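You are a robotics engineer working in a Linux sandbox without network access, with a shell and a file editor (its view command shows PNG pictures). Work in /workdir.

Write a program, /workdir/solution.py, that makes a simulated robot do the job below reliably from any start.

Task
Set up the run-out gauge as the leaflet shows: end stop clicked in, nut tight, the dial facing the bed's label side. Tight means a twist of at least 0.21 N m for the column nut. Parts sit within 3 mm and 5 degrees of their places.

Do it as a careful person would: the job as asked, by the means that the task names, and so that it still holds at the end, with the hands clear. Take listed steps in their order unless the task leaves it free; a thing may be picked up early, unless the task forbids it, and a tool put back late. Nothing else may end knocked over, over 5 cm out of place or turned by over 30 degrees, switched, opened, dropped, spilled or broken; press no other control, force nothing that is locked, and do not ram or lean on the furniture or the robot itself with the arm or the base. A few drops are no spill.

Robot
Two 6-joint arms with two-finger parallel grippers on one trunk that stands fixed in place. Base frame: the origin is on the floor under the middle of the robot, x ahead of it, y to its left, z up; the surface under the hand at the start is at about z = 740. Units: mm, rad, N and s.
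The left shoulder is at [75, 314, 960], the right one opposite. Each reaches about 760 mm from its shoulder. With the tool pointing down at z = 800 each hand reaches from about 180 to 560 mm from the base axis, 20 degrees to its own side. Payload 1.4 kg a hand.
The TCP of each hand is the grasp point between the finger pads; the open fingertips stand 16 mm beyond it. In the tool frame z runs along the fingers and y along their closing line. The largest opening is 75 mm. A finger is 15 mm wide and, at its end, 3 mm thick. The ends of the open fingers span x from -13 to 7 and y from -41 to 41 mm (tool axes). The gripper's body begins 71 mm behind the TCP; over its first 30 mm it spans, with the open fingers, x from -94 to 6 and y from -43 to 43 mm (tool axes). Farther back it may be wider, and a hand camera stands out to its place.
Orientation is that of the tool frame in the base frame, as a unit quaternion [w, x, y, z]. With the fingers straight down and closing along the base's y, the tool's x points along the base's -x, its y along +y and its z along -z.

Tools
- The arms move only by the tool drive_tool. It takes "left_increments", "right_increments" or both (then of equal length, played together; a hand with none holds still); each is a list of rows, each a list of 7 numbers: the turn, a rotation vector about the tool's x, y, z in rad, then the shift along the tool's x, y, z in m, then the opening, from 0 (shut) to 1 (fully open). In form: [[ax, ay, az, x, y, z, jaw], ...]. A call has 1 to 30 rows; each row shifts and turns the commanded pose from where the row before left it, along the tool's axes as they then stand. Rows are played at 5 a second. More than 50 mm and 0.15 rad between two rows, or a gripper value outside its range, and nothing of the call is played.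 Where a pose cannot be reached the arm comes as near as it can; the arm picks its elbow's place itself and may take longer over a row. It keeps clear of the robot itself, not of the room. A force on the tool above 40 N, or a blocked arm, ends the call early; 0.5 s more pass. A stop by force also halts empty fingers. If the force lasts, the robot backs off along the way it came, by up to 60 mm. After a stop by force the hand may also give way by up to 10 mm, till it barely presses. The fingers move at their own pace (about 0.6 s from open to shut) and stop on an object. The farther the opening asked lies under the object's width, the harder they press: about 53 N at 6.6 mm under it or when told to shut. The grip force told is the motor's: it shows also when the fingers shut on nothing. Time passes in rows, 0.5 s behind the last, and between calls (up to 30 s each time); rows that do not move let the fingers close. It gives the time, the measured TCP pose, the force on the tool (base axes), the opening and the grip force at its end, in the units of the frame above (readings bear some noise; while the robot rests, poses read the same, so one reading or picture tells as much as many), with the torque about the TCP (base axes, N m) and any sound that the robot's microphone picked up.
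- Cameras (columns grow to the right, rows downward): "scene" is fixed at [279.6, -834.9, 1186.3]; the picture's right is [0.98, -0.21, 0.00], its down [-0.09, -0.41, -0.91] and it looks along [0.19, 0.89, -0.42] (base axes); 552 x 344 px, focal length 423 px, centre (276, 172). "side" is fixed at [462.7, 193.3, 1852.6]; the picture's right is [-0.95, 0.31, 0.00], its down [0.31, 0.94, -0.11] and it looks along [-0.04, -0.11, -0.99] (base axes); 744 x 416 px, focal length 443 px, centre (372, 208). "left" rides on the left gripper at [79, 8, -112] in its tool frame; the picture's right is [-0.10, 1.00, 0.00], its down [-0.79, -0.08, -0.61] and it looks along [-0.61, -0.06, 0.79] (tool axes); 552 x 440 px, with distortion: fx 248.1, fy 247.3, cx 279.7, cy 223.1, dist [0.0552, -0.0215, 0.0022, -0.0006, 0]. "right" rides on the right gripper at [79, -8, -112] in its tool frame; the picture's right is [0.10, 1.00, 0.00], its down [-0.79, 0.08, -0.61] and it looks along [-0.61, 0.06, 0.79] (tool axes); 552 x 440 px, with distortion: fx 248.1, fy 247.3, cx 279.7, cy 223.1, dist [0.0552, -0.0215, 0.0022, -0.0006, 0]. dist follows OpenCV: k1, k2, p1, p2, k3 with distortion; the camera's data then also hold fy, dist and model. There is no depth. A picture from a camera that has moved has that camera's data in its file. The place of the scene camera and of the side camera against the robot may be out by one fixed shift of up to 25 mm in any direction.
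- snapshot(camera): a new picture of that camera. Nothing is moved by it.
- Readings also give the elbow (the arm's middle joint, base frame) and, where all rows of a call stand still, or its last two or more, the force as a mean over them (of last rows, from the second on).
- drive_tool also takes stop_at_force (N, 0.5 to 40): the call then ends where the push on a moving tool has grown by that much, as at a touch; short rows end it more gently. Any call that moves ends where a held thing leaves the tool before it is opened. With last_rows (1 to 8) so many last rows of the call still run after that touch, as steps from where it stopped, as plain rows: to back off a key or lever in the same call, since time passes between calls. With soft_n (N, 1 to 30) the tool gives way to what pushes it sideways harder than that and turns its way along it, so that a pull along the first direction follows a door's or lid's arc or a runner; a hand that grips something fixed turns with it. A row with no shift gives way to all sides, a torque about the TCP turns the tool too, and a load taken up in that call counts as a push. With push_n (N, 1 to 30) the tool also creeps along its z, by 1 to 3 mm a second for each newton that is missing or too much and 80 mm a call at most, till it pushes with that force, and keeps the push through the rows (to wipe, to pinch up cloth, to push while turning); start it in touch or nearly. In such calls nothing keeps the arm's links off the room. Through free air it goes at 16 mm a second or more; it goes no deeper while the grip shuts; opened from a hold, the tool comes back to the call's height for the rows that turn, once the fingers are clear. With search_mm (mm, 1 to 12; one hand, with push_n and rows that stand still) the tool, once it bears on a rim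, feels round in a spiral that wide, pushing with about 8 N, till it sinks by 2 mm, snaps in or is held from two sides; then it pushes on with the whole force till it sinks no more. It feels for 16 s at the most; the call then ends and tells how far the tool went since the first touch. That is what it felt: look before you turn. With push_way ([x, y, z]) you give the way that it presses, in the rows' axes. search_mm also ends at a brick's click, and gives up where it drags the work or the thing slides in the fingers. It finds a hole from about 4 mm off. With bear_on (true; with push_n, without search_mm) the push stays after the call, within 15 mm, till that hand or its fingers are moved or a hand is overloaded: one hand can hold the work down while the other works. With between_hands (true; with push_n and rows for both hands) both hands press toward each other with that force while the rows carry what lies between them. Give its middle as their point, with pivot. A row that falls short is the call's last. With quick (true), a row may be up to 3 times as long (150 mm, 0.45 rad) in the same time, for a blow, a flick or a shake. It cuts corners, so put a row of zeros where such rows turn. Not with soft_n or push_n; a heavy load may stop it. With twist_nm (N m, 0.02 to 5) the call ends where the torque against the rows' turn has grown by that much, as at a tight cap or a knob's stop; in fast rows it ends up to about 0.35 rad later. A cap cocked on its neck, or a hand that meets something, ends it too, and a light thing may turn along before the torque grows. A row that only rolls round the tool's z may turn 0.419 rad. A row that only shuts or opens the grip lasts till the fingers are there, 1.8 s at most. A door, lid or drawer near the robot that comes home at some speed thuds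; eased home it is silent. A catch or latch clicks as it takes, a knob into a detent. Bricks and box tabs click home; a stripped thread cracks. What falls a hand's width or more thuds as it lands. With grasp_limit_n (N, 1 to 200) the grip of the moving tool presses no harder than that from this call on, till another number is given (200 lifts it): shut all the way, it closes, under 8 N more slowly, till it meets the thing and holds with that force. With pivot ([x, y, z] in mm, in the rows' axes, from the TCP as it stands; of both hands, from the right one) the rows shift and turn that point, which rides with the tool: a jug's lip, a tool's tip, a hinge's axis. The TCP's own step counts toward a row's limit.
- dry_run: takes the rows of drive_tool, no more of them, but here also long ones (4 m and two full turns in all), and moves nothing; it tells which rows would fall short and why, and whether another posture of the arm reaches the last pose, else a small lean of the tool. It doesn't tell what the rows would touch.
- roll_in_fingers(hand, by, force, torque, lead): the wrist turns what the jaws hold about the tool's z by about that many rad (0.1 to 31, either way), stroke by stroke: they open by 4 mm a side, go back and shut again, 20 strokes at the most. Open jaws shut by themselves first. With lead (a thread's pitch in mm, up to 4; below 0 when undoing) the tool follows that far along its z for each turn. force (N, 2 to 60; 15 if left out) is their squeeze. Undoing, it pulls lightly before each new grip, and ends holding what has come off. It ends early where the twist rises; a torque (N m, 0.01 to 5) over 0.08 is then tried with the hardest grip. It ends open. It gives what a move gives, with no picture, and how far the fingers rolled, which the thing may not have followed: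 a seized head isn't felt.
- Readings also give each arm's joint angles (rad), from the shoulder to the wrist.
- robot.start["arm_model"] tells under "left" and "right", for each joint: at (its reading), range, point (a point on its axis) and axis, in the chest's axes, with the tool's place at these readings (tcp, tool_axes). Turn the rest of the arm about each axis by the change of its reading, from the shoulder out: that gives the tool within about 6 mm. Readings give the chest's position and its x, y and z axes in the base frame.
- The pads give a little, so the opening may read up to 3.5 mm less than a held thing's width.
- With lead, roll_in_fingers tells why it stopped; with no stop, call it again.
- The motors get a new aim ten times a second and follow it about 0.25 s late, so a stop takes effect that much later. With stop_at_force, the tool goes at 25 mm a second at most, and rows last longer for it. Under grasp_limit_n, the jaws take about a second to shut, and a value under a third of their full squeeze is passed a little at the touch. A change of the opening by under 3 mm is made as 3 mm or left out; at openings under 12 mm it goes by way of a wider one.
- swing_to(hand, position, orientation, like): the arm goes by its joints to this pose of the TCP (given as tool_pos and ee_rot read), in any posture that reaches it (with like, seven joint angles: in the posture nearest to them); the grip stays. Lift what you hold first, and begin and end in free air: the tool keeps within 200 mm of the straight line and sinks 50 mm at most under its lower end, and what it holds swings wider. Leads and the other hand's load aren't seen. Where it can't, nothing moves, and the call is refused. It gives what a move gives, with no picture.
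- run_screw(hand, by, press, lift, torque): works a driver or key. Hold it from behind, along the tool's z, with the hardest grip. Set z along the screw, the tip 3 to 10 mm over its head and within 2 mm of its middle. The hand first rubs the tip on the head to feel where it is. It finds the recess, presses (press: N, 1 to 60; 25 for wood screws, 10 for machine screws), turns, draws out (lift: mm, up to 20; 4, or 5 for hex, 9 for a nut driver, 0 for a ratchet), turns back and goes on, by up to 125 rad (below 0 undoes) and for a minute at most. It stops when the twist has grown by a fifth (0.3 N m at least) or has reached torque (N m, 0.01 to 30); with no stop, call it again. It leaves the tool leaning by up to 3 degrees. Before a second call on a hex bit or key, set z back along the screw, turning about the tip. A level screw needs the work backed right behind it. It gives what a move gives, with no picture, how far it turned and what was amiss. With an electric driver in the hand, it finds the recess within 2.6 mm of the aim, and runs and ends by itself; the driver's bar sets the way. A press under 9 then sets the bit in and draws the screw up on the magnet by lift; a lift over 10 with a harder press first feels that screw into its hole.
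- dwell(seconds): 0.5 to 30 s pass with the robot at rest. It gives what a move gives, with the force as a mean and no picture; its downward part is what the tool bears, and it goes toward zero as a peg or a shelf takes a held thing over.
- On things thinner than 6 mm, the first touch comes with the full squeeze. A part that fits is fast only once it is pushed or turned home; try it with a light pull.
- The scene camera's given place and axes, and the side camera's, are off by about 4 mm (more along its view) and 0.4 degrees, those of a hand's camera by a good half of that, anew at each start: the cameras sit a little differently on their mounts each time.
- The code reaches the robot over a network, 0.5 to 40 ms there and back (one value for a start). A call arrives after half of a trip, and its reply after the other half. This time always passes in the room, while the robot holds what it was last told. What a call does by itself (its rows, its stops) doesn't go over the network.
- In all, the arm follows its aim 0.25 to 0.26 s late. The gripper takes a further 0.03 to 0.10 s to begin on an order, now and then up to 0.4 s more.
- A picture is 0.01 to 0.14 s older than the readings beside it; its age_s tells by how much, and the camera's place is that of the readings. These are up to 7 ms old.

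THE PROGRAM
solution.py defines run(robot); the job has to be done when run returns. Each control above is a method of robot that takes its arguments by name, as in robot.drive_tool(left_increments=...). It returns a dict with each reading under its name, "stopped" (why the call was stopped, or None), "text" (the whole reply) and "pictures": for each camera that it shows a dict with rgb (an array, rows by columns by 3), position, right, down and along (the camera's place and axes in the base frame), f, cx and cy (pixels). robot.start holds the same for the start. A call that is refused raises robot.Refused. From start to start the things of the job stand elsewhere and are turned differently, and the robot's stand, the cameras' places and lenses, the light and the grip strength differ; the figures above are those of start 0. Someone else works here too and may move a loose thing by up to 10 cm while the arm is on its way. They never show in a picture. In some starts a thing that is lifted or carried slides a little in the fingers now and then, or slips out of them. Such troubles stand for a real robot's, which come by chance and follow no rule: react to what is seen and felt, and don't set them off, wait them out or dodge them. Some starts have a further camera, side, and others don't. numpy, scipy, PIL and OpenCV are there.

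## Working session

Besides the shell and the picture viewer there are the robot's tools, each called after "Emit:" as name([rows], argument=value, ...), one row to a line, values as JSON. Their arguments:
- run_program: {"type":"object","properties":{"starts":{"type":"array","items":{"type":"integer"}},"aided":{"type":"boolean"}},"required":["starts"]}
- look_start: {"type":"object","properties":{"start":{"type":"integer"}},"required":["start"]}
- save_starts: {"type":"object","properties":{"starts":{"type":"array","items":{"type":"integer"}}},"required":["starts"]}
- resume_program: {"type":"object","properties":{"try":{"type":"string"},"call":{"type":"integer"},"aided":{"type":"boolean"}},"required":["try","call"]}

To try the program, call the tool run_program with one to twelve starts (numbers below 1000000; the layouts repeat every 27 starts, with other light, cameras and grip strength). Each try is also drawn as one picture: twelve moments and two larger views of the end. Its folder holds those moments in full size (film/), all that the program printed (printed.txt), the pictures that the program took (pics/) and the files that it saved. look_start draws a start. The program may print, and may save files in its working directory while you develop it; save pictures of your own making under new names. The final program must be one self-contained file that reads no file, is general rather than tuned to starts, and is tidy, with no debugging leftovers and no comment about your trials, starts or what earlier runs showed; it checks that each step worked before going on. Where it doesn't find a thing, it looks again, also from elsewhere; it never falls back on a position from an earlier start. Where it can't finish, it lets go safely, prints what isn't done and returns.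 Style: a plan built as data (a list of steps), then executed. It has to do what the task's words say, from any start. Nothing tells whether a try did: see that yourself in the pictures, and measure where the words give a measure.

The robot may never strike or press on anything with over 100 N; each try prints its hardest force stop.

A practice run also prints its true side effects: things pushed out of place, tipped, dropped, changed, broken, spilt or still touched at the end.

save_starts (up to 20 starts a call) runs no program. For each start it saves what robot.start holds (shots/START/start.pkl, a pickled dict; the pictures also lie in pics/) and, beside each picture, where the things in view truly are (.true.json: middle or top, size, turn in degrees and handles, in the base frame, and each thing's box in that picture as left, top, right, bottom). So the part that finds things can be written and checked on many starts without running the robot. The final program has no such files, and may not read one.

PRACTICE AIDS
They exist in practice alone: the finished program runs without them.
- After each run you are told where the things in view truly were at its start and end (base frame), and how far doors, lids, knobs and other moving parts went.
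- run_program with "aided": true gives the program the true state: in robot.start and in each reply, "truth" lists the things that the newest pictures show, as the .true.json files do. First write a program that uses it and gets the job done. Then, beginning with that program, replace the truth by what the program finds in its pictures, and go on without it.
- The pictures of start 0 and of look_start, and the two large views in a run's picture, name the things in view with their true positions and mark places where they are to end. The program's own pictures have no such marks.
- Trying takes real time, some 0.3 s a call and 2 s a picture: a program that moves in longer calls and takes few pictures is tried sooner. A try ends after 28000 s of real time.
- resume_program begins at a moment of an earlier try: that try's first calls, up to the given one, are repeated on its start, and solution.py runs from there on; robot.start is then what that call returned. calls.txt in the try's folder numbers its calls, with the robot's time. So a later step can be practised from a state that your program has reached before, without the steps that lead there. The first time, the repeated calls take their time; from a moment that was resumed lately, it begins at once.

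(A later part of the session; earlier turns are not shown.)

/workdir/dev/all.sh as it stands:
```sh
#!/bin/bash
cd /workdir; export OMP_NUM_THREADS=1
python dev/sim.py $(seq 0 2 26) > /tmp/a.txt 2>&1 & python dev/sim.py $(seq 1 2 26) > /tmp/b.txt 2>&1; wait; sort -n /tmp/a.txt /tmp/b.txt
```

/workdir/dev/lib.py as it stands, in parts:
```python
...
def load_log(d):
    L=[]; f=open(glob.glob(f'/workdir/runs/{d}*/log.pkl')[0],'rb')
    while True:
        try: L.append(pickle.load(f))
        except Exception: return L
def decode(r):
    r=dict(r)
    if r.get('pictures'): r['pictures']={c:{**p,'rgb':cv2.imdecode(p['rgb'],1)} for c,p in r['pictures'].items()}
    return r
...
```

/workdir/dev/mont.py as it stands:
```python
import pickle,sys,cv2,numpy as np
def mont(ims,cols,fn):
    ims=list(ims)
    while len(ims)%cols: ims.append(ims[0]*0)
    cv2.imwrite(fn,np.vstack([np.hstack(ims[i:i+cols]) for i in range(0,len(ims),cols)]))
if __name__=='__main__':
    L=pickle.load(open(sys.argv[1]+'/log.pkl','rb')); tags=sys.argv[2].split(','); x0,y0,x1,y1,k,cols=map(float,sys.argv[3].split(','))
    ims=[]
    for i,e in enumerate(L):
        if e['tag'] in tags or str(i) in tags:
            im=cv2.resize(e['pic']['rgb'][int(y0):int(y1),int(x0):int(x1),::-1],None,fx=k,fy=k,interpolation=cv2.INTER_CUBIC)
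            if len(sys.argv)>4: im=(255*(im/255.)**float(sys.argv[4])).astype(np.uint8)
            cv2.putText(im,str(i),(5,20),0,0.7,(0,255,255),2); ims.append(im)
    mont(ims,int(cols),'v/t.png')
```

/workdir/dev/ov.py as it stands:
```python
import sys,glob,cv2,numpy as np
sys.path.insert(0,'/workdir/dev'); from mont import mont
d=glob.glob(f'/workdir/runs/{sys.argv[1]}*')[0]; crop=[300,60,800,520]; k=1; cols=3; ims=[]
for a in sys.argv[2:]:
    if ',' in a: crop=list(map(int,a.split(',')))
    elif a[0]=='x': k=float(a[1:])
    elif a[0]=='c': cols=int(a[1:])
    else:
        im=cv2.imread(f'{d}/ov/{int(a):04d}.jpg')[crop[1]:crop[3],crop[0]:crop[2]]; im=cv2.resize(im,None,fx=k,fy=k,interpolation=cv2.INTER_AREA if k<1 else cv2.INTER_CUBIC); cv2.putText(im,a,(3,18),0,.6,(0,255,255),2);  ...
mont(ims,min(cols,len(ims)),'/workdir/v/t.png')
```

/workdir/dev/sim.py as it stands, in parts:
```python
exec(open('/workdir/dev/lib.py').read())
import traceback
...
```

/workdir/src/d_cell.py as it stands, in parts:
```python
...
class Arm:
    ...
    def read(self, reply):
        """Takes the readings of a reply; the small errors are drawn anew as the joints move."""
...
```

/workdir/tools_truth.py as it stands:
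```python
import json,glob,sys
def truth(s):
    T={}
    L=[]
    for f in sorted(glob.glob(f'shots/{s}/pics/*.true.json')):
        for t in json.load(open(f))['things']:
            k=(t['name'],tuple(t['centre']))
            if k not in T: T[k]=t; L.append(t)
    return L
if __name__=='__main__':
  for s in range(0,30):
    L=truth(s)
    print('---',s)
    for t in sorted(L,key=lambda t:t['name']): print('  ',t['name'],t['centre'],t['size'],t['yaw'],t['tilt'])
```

Emit:
run_program(starts=[35,32], aided=true)

```text
start 35: the program ran to its end; ended at 748 s after 485 calls; force stops 0; side effects: none; picture: runs/027_start35/film.png
truly, at the start (base frame, mm): gauge bed middle [494.0, 68.0, 763.0], turned -77.0 degrees; roller stand middle [370.0, 426.0, 760.0], turned 21.0 degrees; roller stand middle [553.0, 384.0, 760.0], turned -20.0 degrees; steel roller middle [405.0, 286.0, 775.0], turned -94.0 degrees; steel roller middle [451.0, 283.0, 775.0], turned -94.0 degrees; steel roller middle [497.0, 280.0, 775.0], turned -94.0 degrees; steel roller middle [543.0, 277.0, 775.0], turned -94.0 degrees; square column middle [651.0, -253.0, 808.0], turned -93.0 degrees; test bar middle [339.0, -43.0, 764.0], turned -78.0 degrees; dial arm middle [413.0, -288.0, 747.0], turned -173.0 degrees; small dial indicator middle [541.0, -182.0, 749.0], turned -76.0 degrees; brass end stop middle [655.0, -191.0, 805.0], turned -93.0 degrees; column nut middle [586.0, -363.0, 747.0], turned -84.0 degrees; long spacer middle [438.0, -533.0, 751.0], turned -87.0 degrees; long spacer middle [441.0, -603.0, 751.0], turned -87.0 degrees; short spacer middle [507.0, -510.0, 746.0], turned -87.0 degrees
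truly, at the end (base frame, mm): gauge bed middle [494.0, 68.0, 763.0], turned -77.0 degrees; roller stand middle [456.0, 137.0, 778.0], turned 103.0 degrees; roller stand middle [489.0, -10.0, 778.0], turned -78.0 degrees; steel roller middle [472.0, 141.0, 793.0], turned -77.0 degrees; steel roller middle [440.0, 133.0, 793.0], turned -77.0 degrees; steel roller middle [505.0, -6.0, 793.0], turned -78.0 degrees; steel roller middle [472.0, -13.0, 793.0], turned -78.0 degrees; square column middle [529.0, 76.0, 812.0], turned -77.0 degrees; test bar middle [472.0, 64.0, 805.0], turned -77.0 degrees; dial arm middle [500.0, 70.0, 840.0], turned -78.0 degrees; small dial indicator middle [541.0, -182.0, 749.0], turned -76.0 degrees; brass end stop middle [444.0, 189.0, 781.0], turned -47.0 degrees; column nut middle [502.0, 22.0, 765.0], turned 55.0 degrees; long spacer middle [438.0, -533.0, 751.0], turned -87.0 degrees; nylon roller holder middle [473.0, 281.0, 760.0], turned -94.0 degrees; long spacer middle [441.0, -603.0, 751.0], turned -87.0 degrees
fit the nut: the nut does not sit in its place; trying again
fit the nut: the column nut is not where it was; trying again
fit the nut: the column nut is not to be found; trying again
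fit the nut: the column nut is not to be found; trying again
fit the nut: the column nut is not to be found; trying again
GAVE UP fit the nut no hand can grip the column nut

start 32: the program ran to its end; ended at 985 s after 639 calls; force stops 0; side effects: none; picture: runs/027_start32/film.png
truly, at the start (base frame, mm): gauge bed middle [531.0, 152.0, 763.0], turned 79.0 degrees; roller stand middle [313.0, 351.0, 760.0], turned -97.0 degrees; roller stand middle [450.0, 514.0, 760.0], turned 19.0 degrees; steel roller middle [422.0, 396.0, 775.0], turned -85.0 degrees; steel roller middle [468.0, 400.0, 775.0], turned -85.0 degrees; steel roller middle [514.0, 404.0, 775.0], turned -85.0 degrees; steel roller middle [560.0, 407.0, 775.0], turned -85.0 degrees; square column middle [487.0, -151.0, 808.0], turned -113.0 degrees; test bar middle [350.0, 162.0, 764.0], turned -74.0 degrees; dial arm middle [625.0, -320.0, 747.0], turned -148.0 degrees; small dial indicator middle [344.0, -225.0, 749.0], turned -70.0 degrees; brass end stop middle [511.0, -94.0, 805.0], turned -113.0 degrees; column nut middle [350.0, 2.0, 747.0], turned 90.0 degrees; nylon bar rest middle [350.0, 162.0, 753.0], turned -74.0 degrees; nylon gauge holder middle [487.0, -151.0, 761.0], turned -113.0 degrees; nylon roller holder middle [491.0, 402.0, 760.0], turned -85.0 degrees
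truly, at the end (base frame, mm): gauge bed middle [531.0, 152.0, 763.0], turned 79.0 degrees; roller stand middle [539.0, 74.0, 778.0], turned -101.0 degrees; roller stand middle [567.0, 222.0, 778.0], turned -101.0 degrees; steel roller middle [523.0, 78.0, 793.0], turned -101.0 degrees; steel roller middle [556.0, 71.0, 793.0], turned -101.0 degrees; steel roller middle [550.0, 225.0, 793.0], turned -101.0 degrees; steel roller middle [583.0, 218.0, 793.0], turned -101.0 degrees; square column middle [497.0, 158.0, 812.0], turned -101.0 degrees; test bar middle [553.0, 148.0, 804.0], turned 80.0 degrees; dial arm middle [525.0, 153.0, 841.0], turned 79.0 degrees; small dial indicator middle [554.0, 148.0, 860.0], turned 79.0 degrees; brass end stop middle [529.0, 22.0, 781.0], turned -118.0 degrees; column nut middle [497.0, 158.0, 855.0], turned 92.0 degrees; long spacer middle [414.0, -428.0, 751.0], turned -85.0 degrees; long spacer middle [419.0, -497.0, 751.0], turned -85.0 degrees; nylon roller holder middle [491.0, 402.0, 760.0], turned -85.0 degrees
fit the dial arm: the dial arm is not where it was; trying again
DONE
```

```bash
cd /workdir; cat > dev/n.sh <<'E'
#!/bin/bash
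# compact notes of a run
for d in /workdir/runs/$1*; do echo "# $(basename $d)"; grep -v ' see \|== state\|carry fit' $d/notes.txt | cut -c1-170 | awk '/peck/{printf "%s:%s,%s,%s ", $3,$8,$9,$10; next} {print}'; done
E
dev/n.sh 027_start32
```

```text
# 027_start32
   0 ## step 0 survey the table
  20 ## step 1 fit the first stand
  20 pick roller stand left cost 1.56 tilt 15 w 27.00 at [313.7 352.0 760.8]
  35 held, off plan [-0.1 -0.0 -0.2 -0.4 0.1 0.3] opening 26.60
  43 hover [1.4 0.9 11.0 0.5 -0.1 0.1]
0:[-0.4,-0.7,-0.6]   49 confirm 0.33 0.34 [0.8 0.9] [0.0 -0.2 -0.2 -0.3 0.2 -0.0]
  49 ## step 2 fit the second stand
  49 pick roller stand left cost 1.55 tilt 15 w 27.00 at [460.1 512.8 760.7]
  62 held, off plan [-0.0 0.5 -1.5 -1.8 0.1 0.3] opening 26.60
  70 hover [-1.0 0.6 14.1 0.3 0.2 -0.5]
0:[-0.0,-1.5,7.5] 1:[0.2,-1.3,1.7] 0:[0.3,-1.5,-0.7]   78 confirm 0.58 0.32 [0.8 0.8] [0.1 -0.2 -0.5 -0.2 0.1 -0.2]
  78 ## step 3 fit the first roller
  78 pick roller left cost 1.73 tilt 11 w 40.00 at [432.4 399.3 773.4]
  93 held, off plan [-1.0 0.2 0.0 -2.7 4.7 -0.4] opening 39.20
 101 hover [-22.3 0.3 0.8 0.0 0.1 -2.1]
0:[-2.1,-0.6,19.7] 1:[-1.8,-0.6,9.9] 0:[-0.9,-0.9,1.0]  109 confirm 0.78 0.10 [0.9 0.9] [-0.4 0.5 0.4 0.0 0.1 0.2]
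 109 ## step 4 fit the second roller
 109 pick roller left cost 1.80 tilt 6 w 40.00 at [474.2 408.8 775.5]
 125 held, off plan [-0.6 0.2 -0.1 -0.8 1.2 0.2] opening 39.20
 133 hover [-21.9 4.7 -2.1 0.3 -0.4 -1.0]
0:[-0.5,1.3,20.5] 1:[-0.6,-0.2,20.2] 2:[0.3,-0.6,12.5] 0:[-1.0,-0.9,4.6] 0:[-0.2,-1.4,0.0]  143 confirm 0.51 0.41 [0.9 0.9] [-0.3 -0.4 0.0 -0.2 0.4 0.0]
 143 ## step 5 fit the third roller
 143 pick roller left cost 1.66 tilt 15 w 40.00 at [515.5 421.0 775.5]
 158 held, off plan [-1.1 0.7 0.1 0.1 -0.0 -0.0] opening 39.20
 166 hover [-25.0 0.0 -0.4 0.1 0.0 0.2]
0:[0.2,-0.1,21.8] 1:[0.4,0.1,20.5] 2:[0.9,-2.3,21.0] 3:[0.5,-0.3,21.1] 4:[-1.0,0.6,11.1] 0:[-0.3,-0.2,3.0] 0:[0.8,-0.8,1.1]  178 confirm 0.64 0.30 [0.8 0.8] [-0.4 0.1 0.5 -0.3 0.1 -0.0]
 178 ## step 6 fit the fourth roller
 178 pick roller left cost 1.87 tilt 17 w 40.00 at [562.5 426.3 775.2]
 195 held, off plan [0.7 -0.3 -0.0 0.2 -0.0 0.3] opening 39.20
 203 hover [-25.2 -0.6 0.5 -0.1 0.1 -0.1]
0:[-2.6,-1.3,16.0] 0:[-1.5,-2.2,11.1] 0:[-0.8,-2.5,3.6] 0:[-0.4,-2.5,0.5]  212 confirm 0.55 0.19 [0.9 0.9] [-0.4 -0.0 -0.4 -0.2 -0.0 0.6]
 212 ## step 7 fit the end stop
 212 pick end stop right cost 1.90 tilt 23 w 15.00 at [523.1 -76.0 805.2]
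 226 held, off plan [-0.2 -0.1 -0.1 -0.5 -0.5 0.0] opening 14.10
 234 hover [3.9 -3.4 11.1 -0.6 -0.8 0.1]
0:[-0.3,-0.4,0.3]  240 confirm 0.35 0.35 [0.9 0.8] [0.3 0.0 0.2 0.1 -0.3 -0.2]
 240 ## step 8 click in the end stop
 253 press 6 [1.1 -1.3 6.9] [-4.7 -2.9 1.8 0.8 -1.5 -0.0] 
 254 press 10 [-0.2 -0.4 10.5] [-4.1 -2.6 3.1 0.6 -1.3 0.1] 
 255 press 14 [-0.6 0.1 16.3] [-1.2 -1.0 3.7 0.2 -0.6 0.5] snap
 258 confirm 1.10 0.17 [0.9] [0.3 -0.1 1.1 -0.2 -0.0 -0.0]
 258 ## step 9 fit the column
 258 pick column left cost 2.94 tilt 45 w 19.00 at [498.7 -135.8 808.2]
 274 held, off plan [0.4 -0.4 2.9 3.8 -0.9 -0.1] opening 18.90
 282 hover [-1.4 -5.6 27.3 -1.6 0.0 0.1]
0:[0.2,-0.4,18.5] 0:[0.4,-0.6,9.4] 0:[0.3,-0.5,1.7] 0:[0.2,-0.1,0.2]  291 confirm 0.42 0.08 [0.8 0.7] [0.2 -0.4 0.0 -0.1 0.0 -0.0]
 291 ## step 10 fit the test bar
 291 pick test bar left cost 2.16 tilt 3 w 9.00 at [356.6 175.1 764.2]
 304 held, off plan [-0.1 0.2 1.6 -0.4 -0.3 0.1] opening 8.10
 314 hover [-15.0 4.9 -7.3 0.6 -0.1 -0.9]
0:[-2.7,-0.5,5.3] 0:[-0.2,-0.8,-0.4]  317 slid [-0.9 1.0 3.3 -0.2 0.7 -0.3]
 322 confirm 1.23 1.45 [0.9 0.7] [-0.7 0.4 -0.9 0.3 1.4 0.5]
 322 ## step 11 fit the dial arm
 325 pick dial arm right cost 8.20 tilt 23 w 26.00 at [638.9 -305.5 746.8]
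 342 held, off plan [-0.2 0.2 0.4 0.3 0.1 0.6] opening 25.50
 342 carry set down 5.52
 342 >> set_down
 351 pick dial arm left cost 1.84 tilt 15 w 26.00 at [289.8 -58.5 747.2]
 357 TROUBLE fit the dial arm the dial arm is not where it was
 359 >> search
 365 pick dial arm left cost 1.83 tilt 15 w 26.00 at [295.1 33.6 747.2]
 378 held, off plan [-0.1 -0.7 0.8 -0.2 -0.1 0.1] opening 25.50
 386 hover [1.6 0.2 36.3 0.1 -0.1 -0.1]
0:[-0.9,0.2,28.0] 0:[-0.9,-0.3,18.5] 0:[-0.3,-0.5,10.6] 0:[-0.2,-1.1,2.0] 0:[0.3,-1.0,-0.6]  396 confirm 1.33 2.52 [0.9 0.9] [0.4 0.3 -1.2 2.4 -0.9 0.0]
 396 ## step 12 fit the nut
 396 pick column nut left cost 1.76 tilt 7 w 28.00 at [358.9 12.5 747.3]
 409 held, off plan [0.5 -1.8 1.3 0.4 -0.2 -0.1] opening 27.00
 417 hover [-2.3 -0.9 13.2 -0.0 -0.1 -0.2]
0:[2.2,-0.6,9.2] 1:[1.8,-0.9,8.7] 2:[2.6,-2.2,9.1] 3:[2.3,-0.8,8.7] 4:[1.0,0.8,1.6] 0:[0.7,0.1,-0.4]  428 confirm 0.80 0.94 [0.8 0.8] [0.3 -0.3 -0.7 -0.9 0.4 0.2]
 428 ## step 13 tighten the nut
 428 strokes left 265.00 440.00 tilt 7.50
 442 stroke 175.00 0.07 [0.2 -0.1 6.8] arm:[525, 153, 840],79,2 nut:[496, 159, 862],108,0
 448 stroke 175.00 0.06 [0.2 -0.2 6.2] arm:[524, 153, 840],79,2 nut:[496, 159, 862],-66,0
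 457 stroke 175.00 0.01 [0.2 -0.2 5.5] arm:[524, 153, 840],78,2 nut:[496, 159, 861],119,0
 463 stroke 175.00 0.07 [0.1 -0.2 4.9] arm:[525, 153, 840],79,2 nut:[496, 159, 861],-53,0
 472 stroke 175.00 0.07 [0.1 -0.1 4.4] arm:[524, 153, 840],78,2 nut:[496, 159, 860],132,0
 481 stroke 175.00 0.04 [0.0 -0.1 3.9] arm:[524, 153, 840],79,2 nut:[496, 159, 859],-42,0
 490 stroke 175.00 0.09 [-0.0 -0.0 3.4] arm:[524, 153, 840],79,2 nut:[496, 159, 859],145,0
 499 stroke 175.00 0.05 [-0.2 0.1 2.7] arm:[524, 153, 840],79,2 nut:[496, 159, 858],-29,0
 508 stroke 175.00 0.04 [-0.2 0.1 2.2] arm:[524, 153, 840],79,2 nut:[496, 159, 858],157,0
 517 stroke 175.00 0.05 [-0.2 0.1 1.7] arm:[524, 153, 840],79,2 nut:[496, 159, 857],-16,0
 526 stroke 175.00 0.04 [-0.3 0.2 1.2] arm:[525, 154, 840],79,2 nut:[496, 159, 856],170,0
 535 stroke 175.00 0.09 [-0.3 0.2 0.7] arm:[524, 154, 840],79,2 nut:[496, 159, 856],-4,0
 544 stroke 175.00 0.40 [-0.3 0.2 0.1] arm:[525, 154, 841],79,1 nut:[496, 159, 855],-179,0
 553 stroke 30.00 0.38 [0.1 0.1 -0.7] arm:[524, 153, 841],78,0 nut:[496, 159, 855],93,0
 562 stroke 30.00 0.35 [0.0 0.1 -0.8] arm:[524, 153, 841],78,0 nut:[496, 159, 855],92,0
 571 stroke 30.00 0.40 [0.0 0.0 -0.8] arm:[524, 153, 841],78,0 nut:[496, 159, 855],91,0
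 578 stroke 30.00 0.32 [0.1 0.0 -0.7] arm:[524, 153, 841],78,0 nut:[496, 159, 855],91,0
 581 askew -2.19 arm:[524, 153, 841],78,0 nut:[496, 159, 855],91,0
 582 confirm 0.76 0.39 [0.8] [0.0 -0.0 -0.8 -0.2 0.4 0.0]
 582 ## step 14 fit the dial
 585 pick dial right cost 8.21 tilt 7 w 55.00 at [356.2 -215.5 749.2]
 599 held, off plan [-0.1 0.4 0.2 0.3 0.8 -0.3] opening 55.10
 599 carry hand over 7.23
 599 >> hand_over
 625 hover [0.7 4.2 38.1 1.2 -0.2 -0.4]
0:[-1.9,-0.4,25.2] 0:[-0.6,-0.5,15.6] 0:[-0.6,-0.7,4.6] 0:[0.7,-0.5,1.9] 1:[0.6,0.3,0.9]  635 confirm 2.00 0.89 [0.9 0.8] [1.5 -0.6 1.2 0.2 -0.3 0.8]
 639 end real 2092s
```

```bash
cd /workdir
dev/n.sh 027_start35 | grep -n "confirm\|press" | cut -c1-200 | sed 's/.*confirm/c/' | cut -c1-30 | tr '\n' ';'; echo; sed -n '/step 11/,$p' runs/027_start35/notes.txt | cut -c1-150 | head -90
```

```text
c 0.59 0.69 [0.8 0.8] [-0.2 0.;c 0.34 0.57 [0.8 0.8] [0.3 -0.;c 0.49 0.55 [0.8 0.8] [-0.3 -0;c 0.43 0.12 [0.9 0.8] [-0.2 0.;c 0.51 0.55 [0.8 0.9] [-0.3 -0;c 0.52 0.26 [0.9 0.8] [-0.5 0.;c 0.80 0.40 [0.9 0.9] [-0.2 -0;39: 241 press 6 [0.3 0.9 6.4] ;40: 242 press 10 [-0.2 0.4 10.;41: 243 press 14 [-0.4 -0.2 15;42: 244 press 18 [1.8 -0.8 18.;c 1.56 0.50 [0.8] [-0.2 0.1 1.;c 0.24 0.26 [0.7 0.7] [0.2 0.1;c 1.94 0.14 [0.9 0.9] [0.3 -0.;c 1.38 1.96 [0.9 0.9] [0.0 0.3;c 3.40 0.63 [0.3 0.4] [1.4 -2.;
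 310 ## step 11 fit the dial arm
 313    see r arm 0.81/1.00 d2.3
 313 pick dial arm right cost 3.20 tilt 30 w 26.00 at [412.5 -290.2 747.1]
 316    see r arm 0.96/1.00 d1.7
 318    see r arm 0.92/1.00 d1.0
 320    see r arm 0.94/1.00 d0.3
 322    see r arm 0.94/1.00 d0.7
 328    see r arm 0.93/0.86 d0.7
 328 held, off plan [0.0 0.7 0.2 0.2 0.1 -0.5] opening 25.30
 328 carry fit 1.31
 330    see r arm 0.83/0.84 d0.2
 332    see r column 0.94/0.24 d0.2 arm 0.83/0.87 d0.1
 333    see l column 0.75/0.76 d1.5 arm 0.71/0.78 d1.8
 335    see r column 0.92/0.19 d1.7 arm 0.84/0.84 d0.2
 336    see l column 0.74/0.74 d0.3 arm 0.79/0.79 d0.3
 336 hover [1.2 -2.3 31.6 -0.5 -0.5 -0.1]
 337   peck 0 aim [0.0 0.0] miss [-2.3 -1.2 19.0]
 338   peck 0 aim [-1.1 -0.6] miss [-0.7 -0.9 11.1]
 339   peck 0 aim [-0.9 -0.7] miss [-0.7 0.2 4.7]
 340   peck 0 aim [-0.8 -0.3] miss [-0.7 0.9 -0.4]
 344    see r column 0.64/0.16 d1.4 arm 0.91/0.96 d2.4
 345    see l column 0.82/0.52 d0.4 arm 0.87/0.97 d0.4
 345 confirm 1.38 1.96 [0.9 0.9] [0.0 0.3 -1.3 2.0 -0.0 -0.1]
 345 == state 12 call 345 real 906s
 345 ## step 12 fit the nut
 345 pick column nut right cost 3.39 tilt 38 w 28.00 at [584.4 -363.7 747.3]
 349    see r nut 0.79/1.00 d0.5
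 351    see r nut 0.79/1.00 d2.2
 353    see r nut 0.77/1.00 d0.7
 355    see r nut 0.74/1.00 d0.7
 358    see r nut 0.70/0.84 d20.8
 358 held, off plan [16.0 5.1 -6.3 1.1 -2.0 -0.2] opening 27.00
 358 carry fit 1.21
 360    see r nut 0.62/0.93 d3.2
 362    see r column 0.71/0.41 d0.3 nut 0.66/0.89 d1.2
 363    see l column 0.69/0.49 d1.4 nut 0.18/1.00 d1.6
 365    see r column 0.74/0.34 d0.7 nut 0.68/0.91 d0.8
 366    see l column 0.77/0.44 d0.3 nut 0.24/1.00 d2.0
 366 hover [-2.2 1.4 8.8 -0.3 0.5 0.1]
 367   peck 0 aim [0.0 0.0] miss [-2.3 -0.8 -1.1]
 371    see r column 0.79/0.29 d0.6 nut 0.26/1.00 d3.4
 372    see l column 0.71/0.39 d0.2 nut 0.42/1.00 d1.5
 372 confirm 3.40 0.63 [0.3 0.4] [1.4 -2.3 -2.1 -0.3 -0.5 -0.4]
 372 TROUBLE fit the nut the nut does not sit in its place
 374 pick column nut left cost 1.80 tilt 23 w 28.00 at [524.6 72.7 860.9]
 378    see l nut 0.19/1.00 d5.1
 378 TROUBLE fit the nut the column nut is not where it was
 380 >> search
 382    see l 
 385    see r 
 387    see r 
 390    see l 
 392    see l 
 394    see l 
 397    see r 
 399    see r 
 402    see l 
 404    see l 
 404 TROUBLE fit the nut the column nut is not to be found
 406 >> search
 408    see l 
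 411    see r 
 413    see r 
 416    see l 
 419    see r 
 421    see r 
 424    see l 
 426    see l 
 429    see r 
 431    see r 
 434    see l 
 436    see l 
 436 TROUBLE fit the nut the column nut is not to be found
 438 >> search
 440    see l 
 443    see r 
 446    see l 
 449    see r 
 451    see r 
 453    see r 
 456    see l 
 458    see l 
 461    see r 
 463    see r 
 466    see l 
 468    see l 
 468 TROUBLE fit the nut the column nut is not to be found
 470 >> search
 472    see l 
 475    see r 
```

```bash
cd /workdir && python dev/ov.py 027_start35 355 358 365 366 372 382 c3 300,100,800,560
```

```text
(no output)
```

View /workdir/v/t.png

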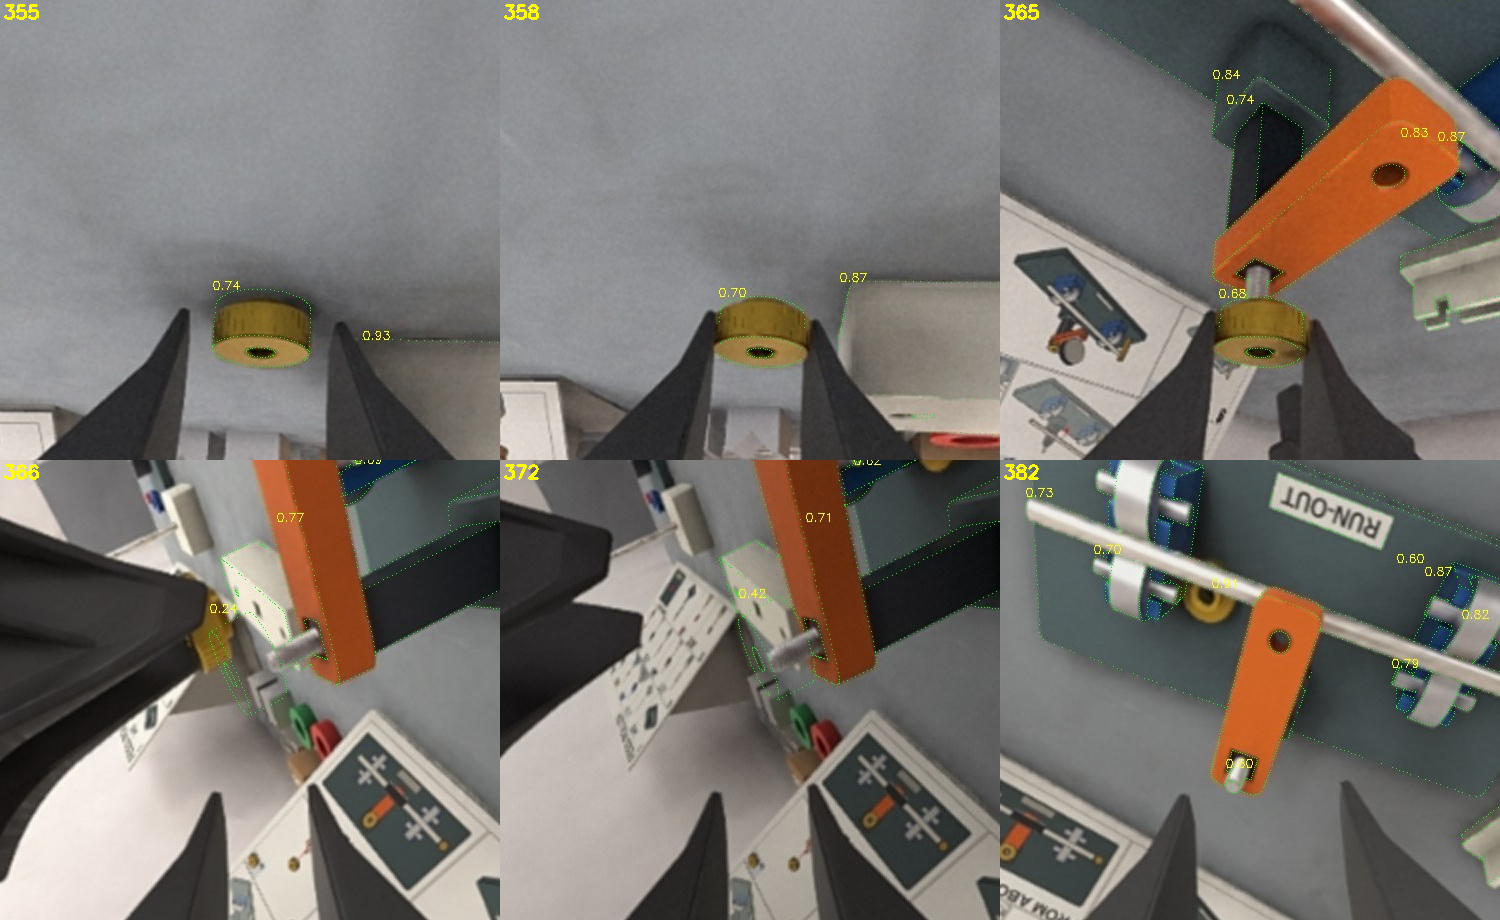

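```bash
cd /workdir && grep -n "see.*nut" runs/027_start32/notes.txt | head -14 | cut -c1-100; cat > dev/raw.py <<'E'
# raw.py RUN n:cx,cy,w ... (cx,cy in 2x overlay pixels)
exec(open('/workdir/dev/lib.py').read())
L=load_log(sys.argv[1]); ims=[]
for a in sys.argv[2:]:
    n,c=a.split(':'); cx,cy,w=map(int,c.split(',')); name,kw,r=L[int(n)]; im=decode(r)['pictures'][kw['camera']]['rgb'][...,::-1]; k=450/w*2
    im=cv2.warpAffine((255*(im/255)**.7).astype('u1'),np.array([[k,0,225-k*cx/2],[0,k,225-k*cy/2]]),(450,450),flags=cv2.INTER_CUBIC); cv2.putText(im,n,(3,18),0,.6,(0,255,255),2); ims.append(im)
mont(ims,min(3,len(ims)),'/workdir/v/t.png')
E
python dev/ov.py 027_start32 414 417 428 c3 300,100,800,560; cp v/t.png v/u.png; python dev/raw.py 027_start35 363:500,260,200 366:505,265,160 358:560,430,140
```

```text
267: 400    see l nut 0.77/1.00 d1.0
268: 402    see l nut 0.78/1.00 d1.2
269: 404    see l nut 0.76/1.00 d0.7
270: 406    see l nut 0.75/1.00 d0.5
271: 409    see l nut 0.62/0.75 d0.9
274: 411    see l nut 0.66/0.75 d0.2
275: 413    see l column 0.58/0.33 d0.3 nut 0.64/0.76 d0.2
276: 414    see r column 0.81/0.49 d2.0 nut 0.64/0.28 d2.8
277: 416    see l column 0.51/0.29 d0.5 nut 0.67/0.75 d0.2
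278: 417    see r column 0.86/0.46 d0.4 nut 0.71/0.29 d0.4
286: 427    see l column 0.55/0.26 d1.0 nut 0.76/1.00 d1.4
287: 428    see r column 0.84/0.39 d0.3 nut 0.77/1.00 d0.8
292: 432    see l nut 0.80/1.00 d0.9
293: 436    see l nut 0.77/1.00 d0.9
```

View /workdir/v/t.png

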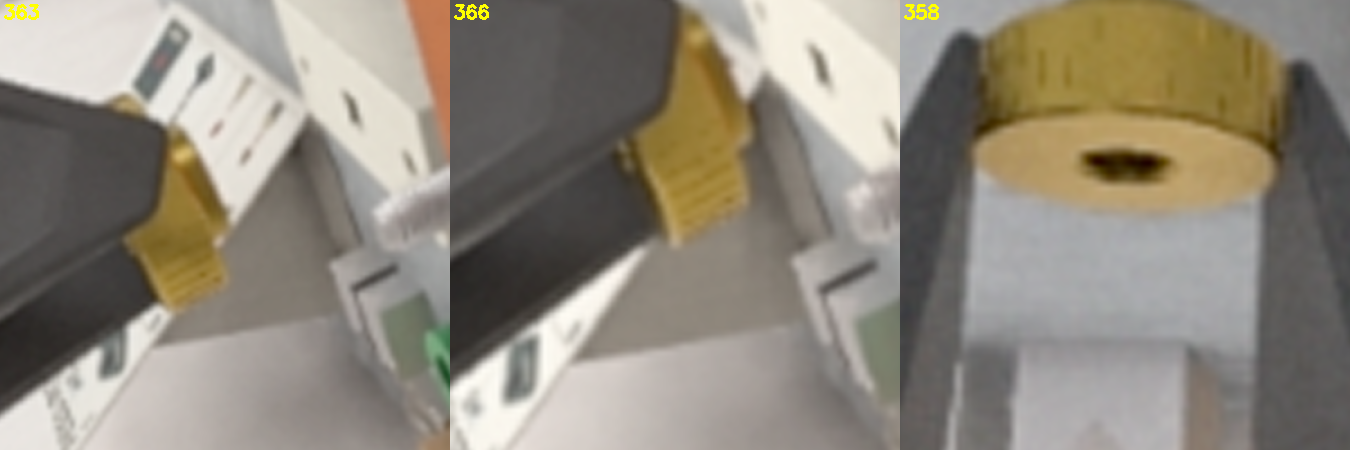

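View /workdir/v/u.png

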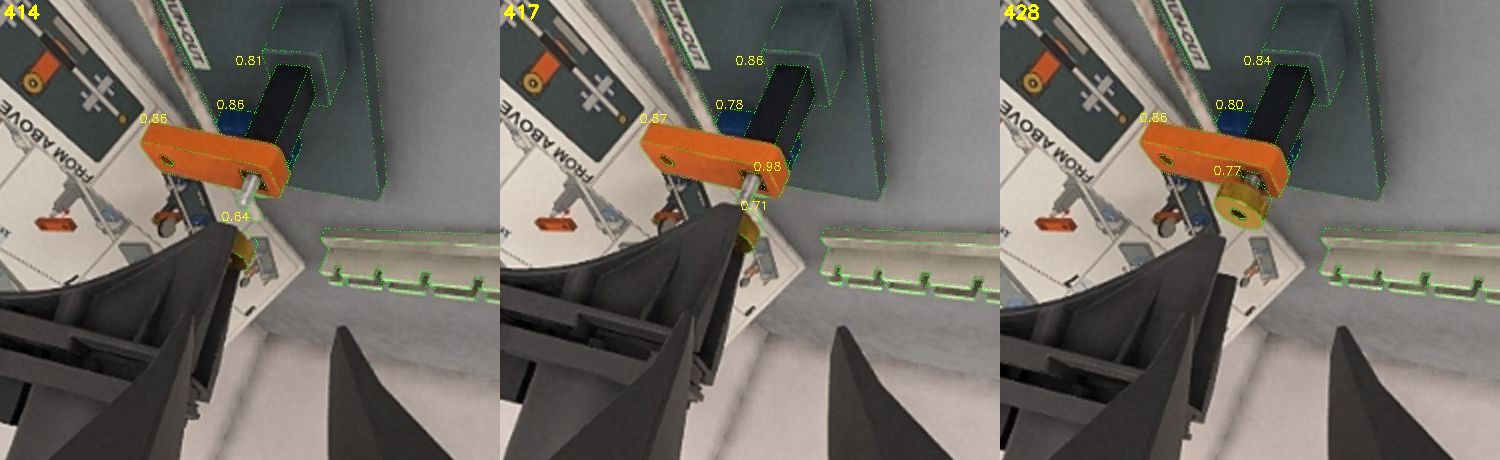

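```bash
cd /workdir && wc -l src/*.py && cat build.sh
```

```text
  160 src/a_geom.py
  315 src/b_shape.py
  185 src/c_vision.py
  473 src/d_cell.py
  336 src/e_plan.py
   65 src/f_move.py
  450 src/g_job.py
 1984 total
#!/bin/bash
cd /workdir
if [ -n "$1" ]; then cat src/[a-z]_*.py dev/hooks.py "$1" > solution.py; else cat src/[a-z]_*.py > solution.py; fi
python -m py_compile solution.py
```

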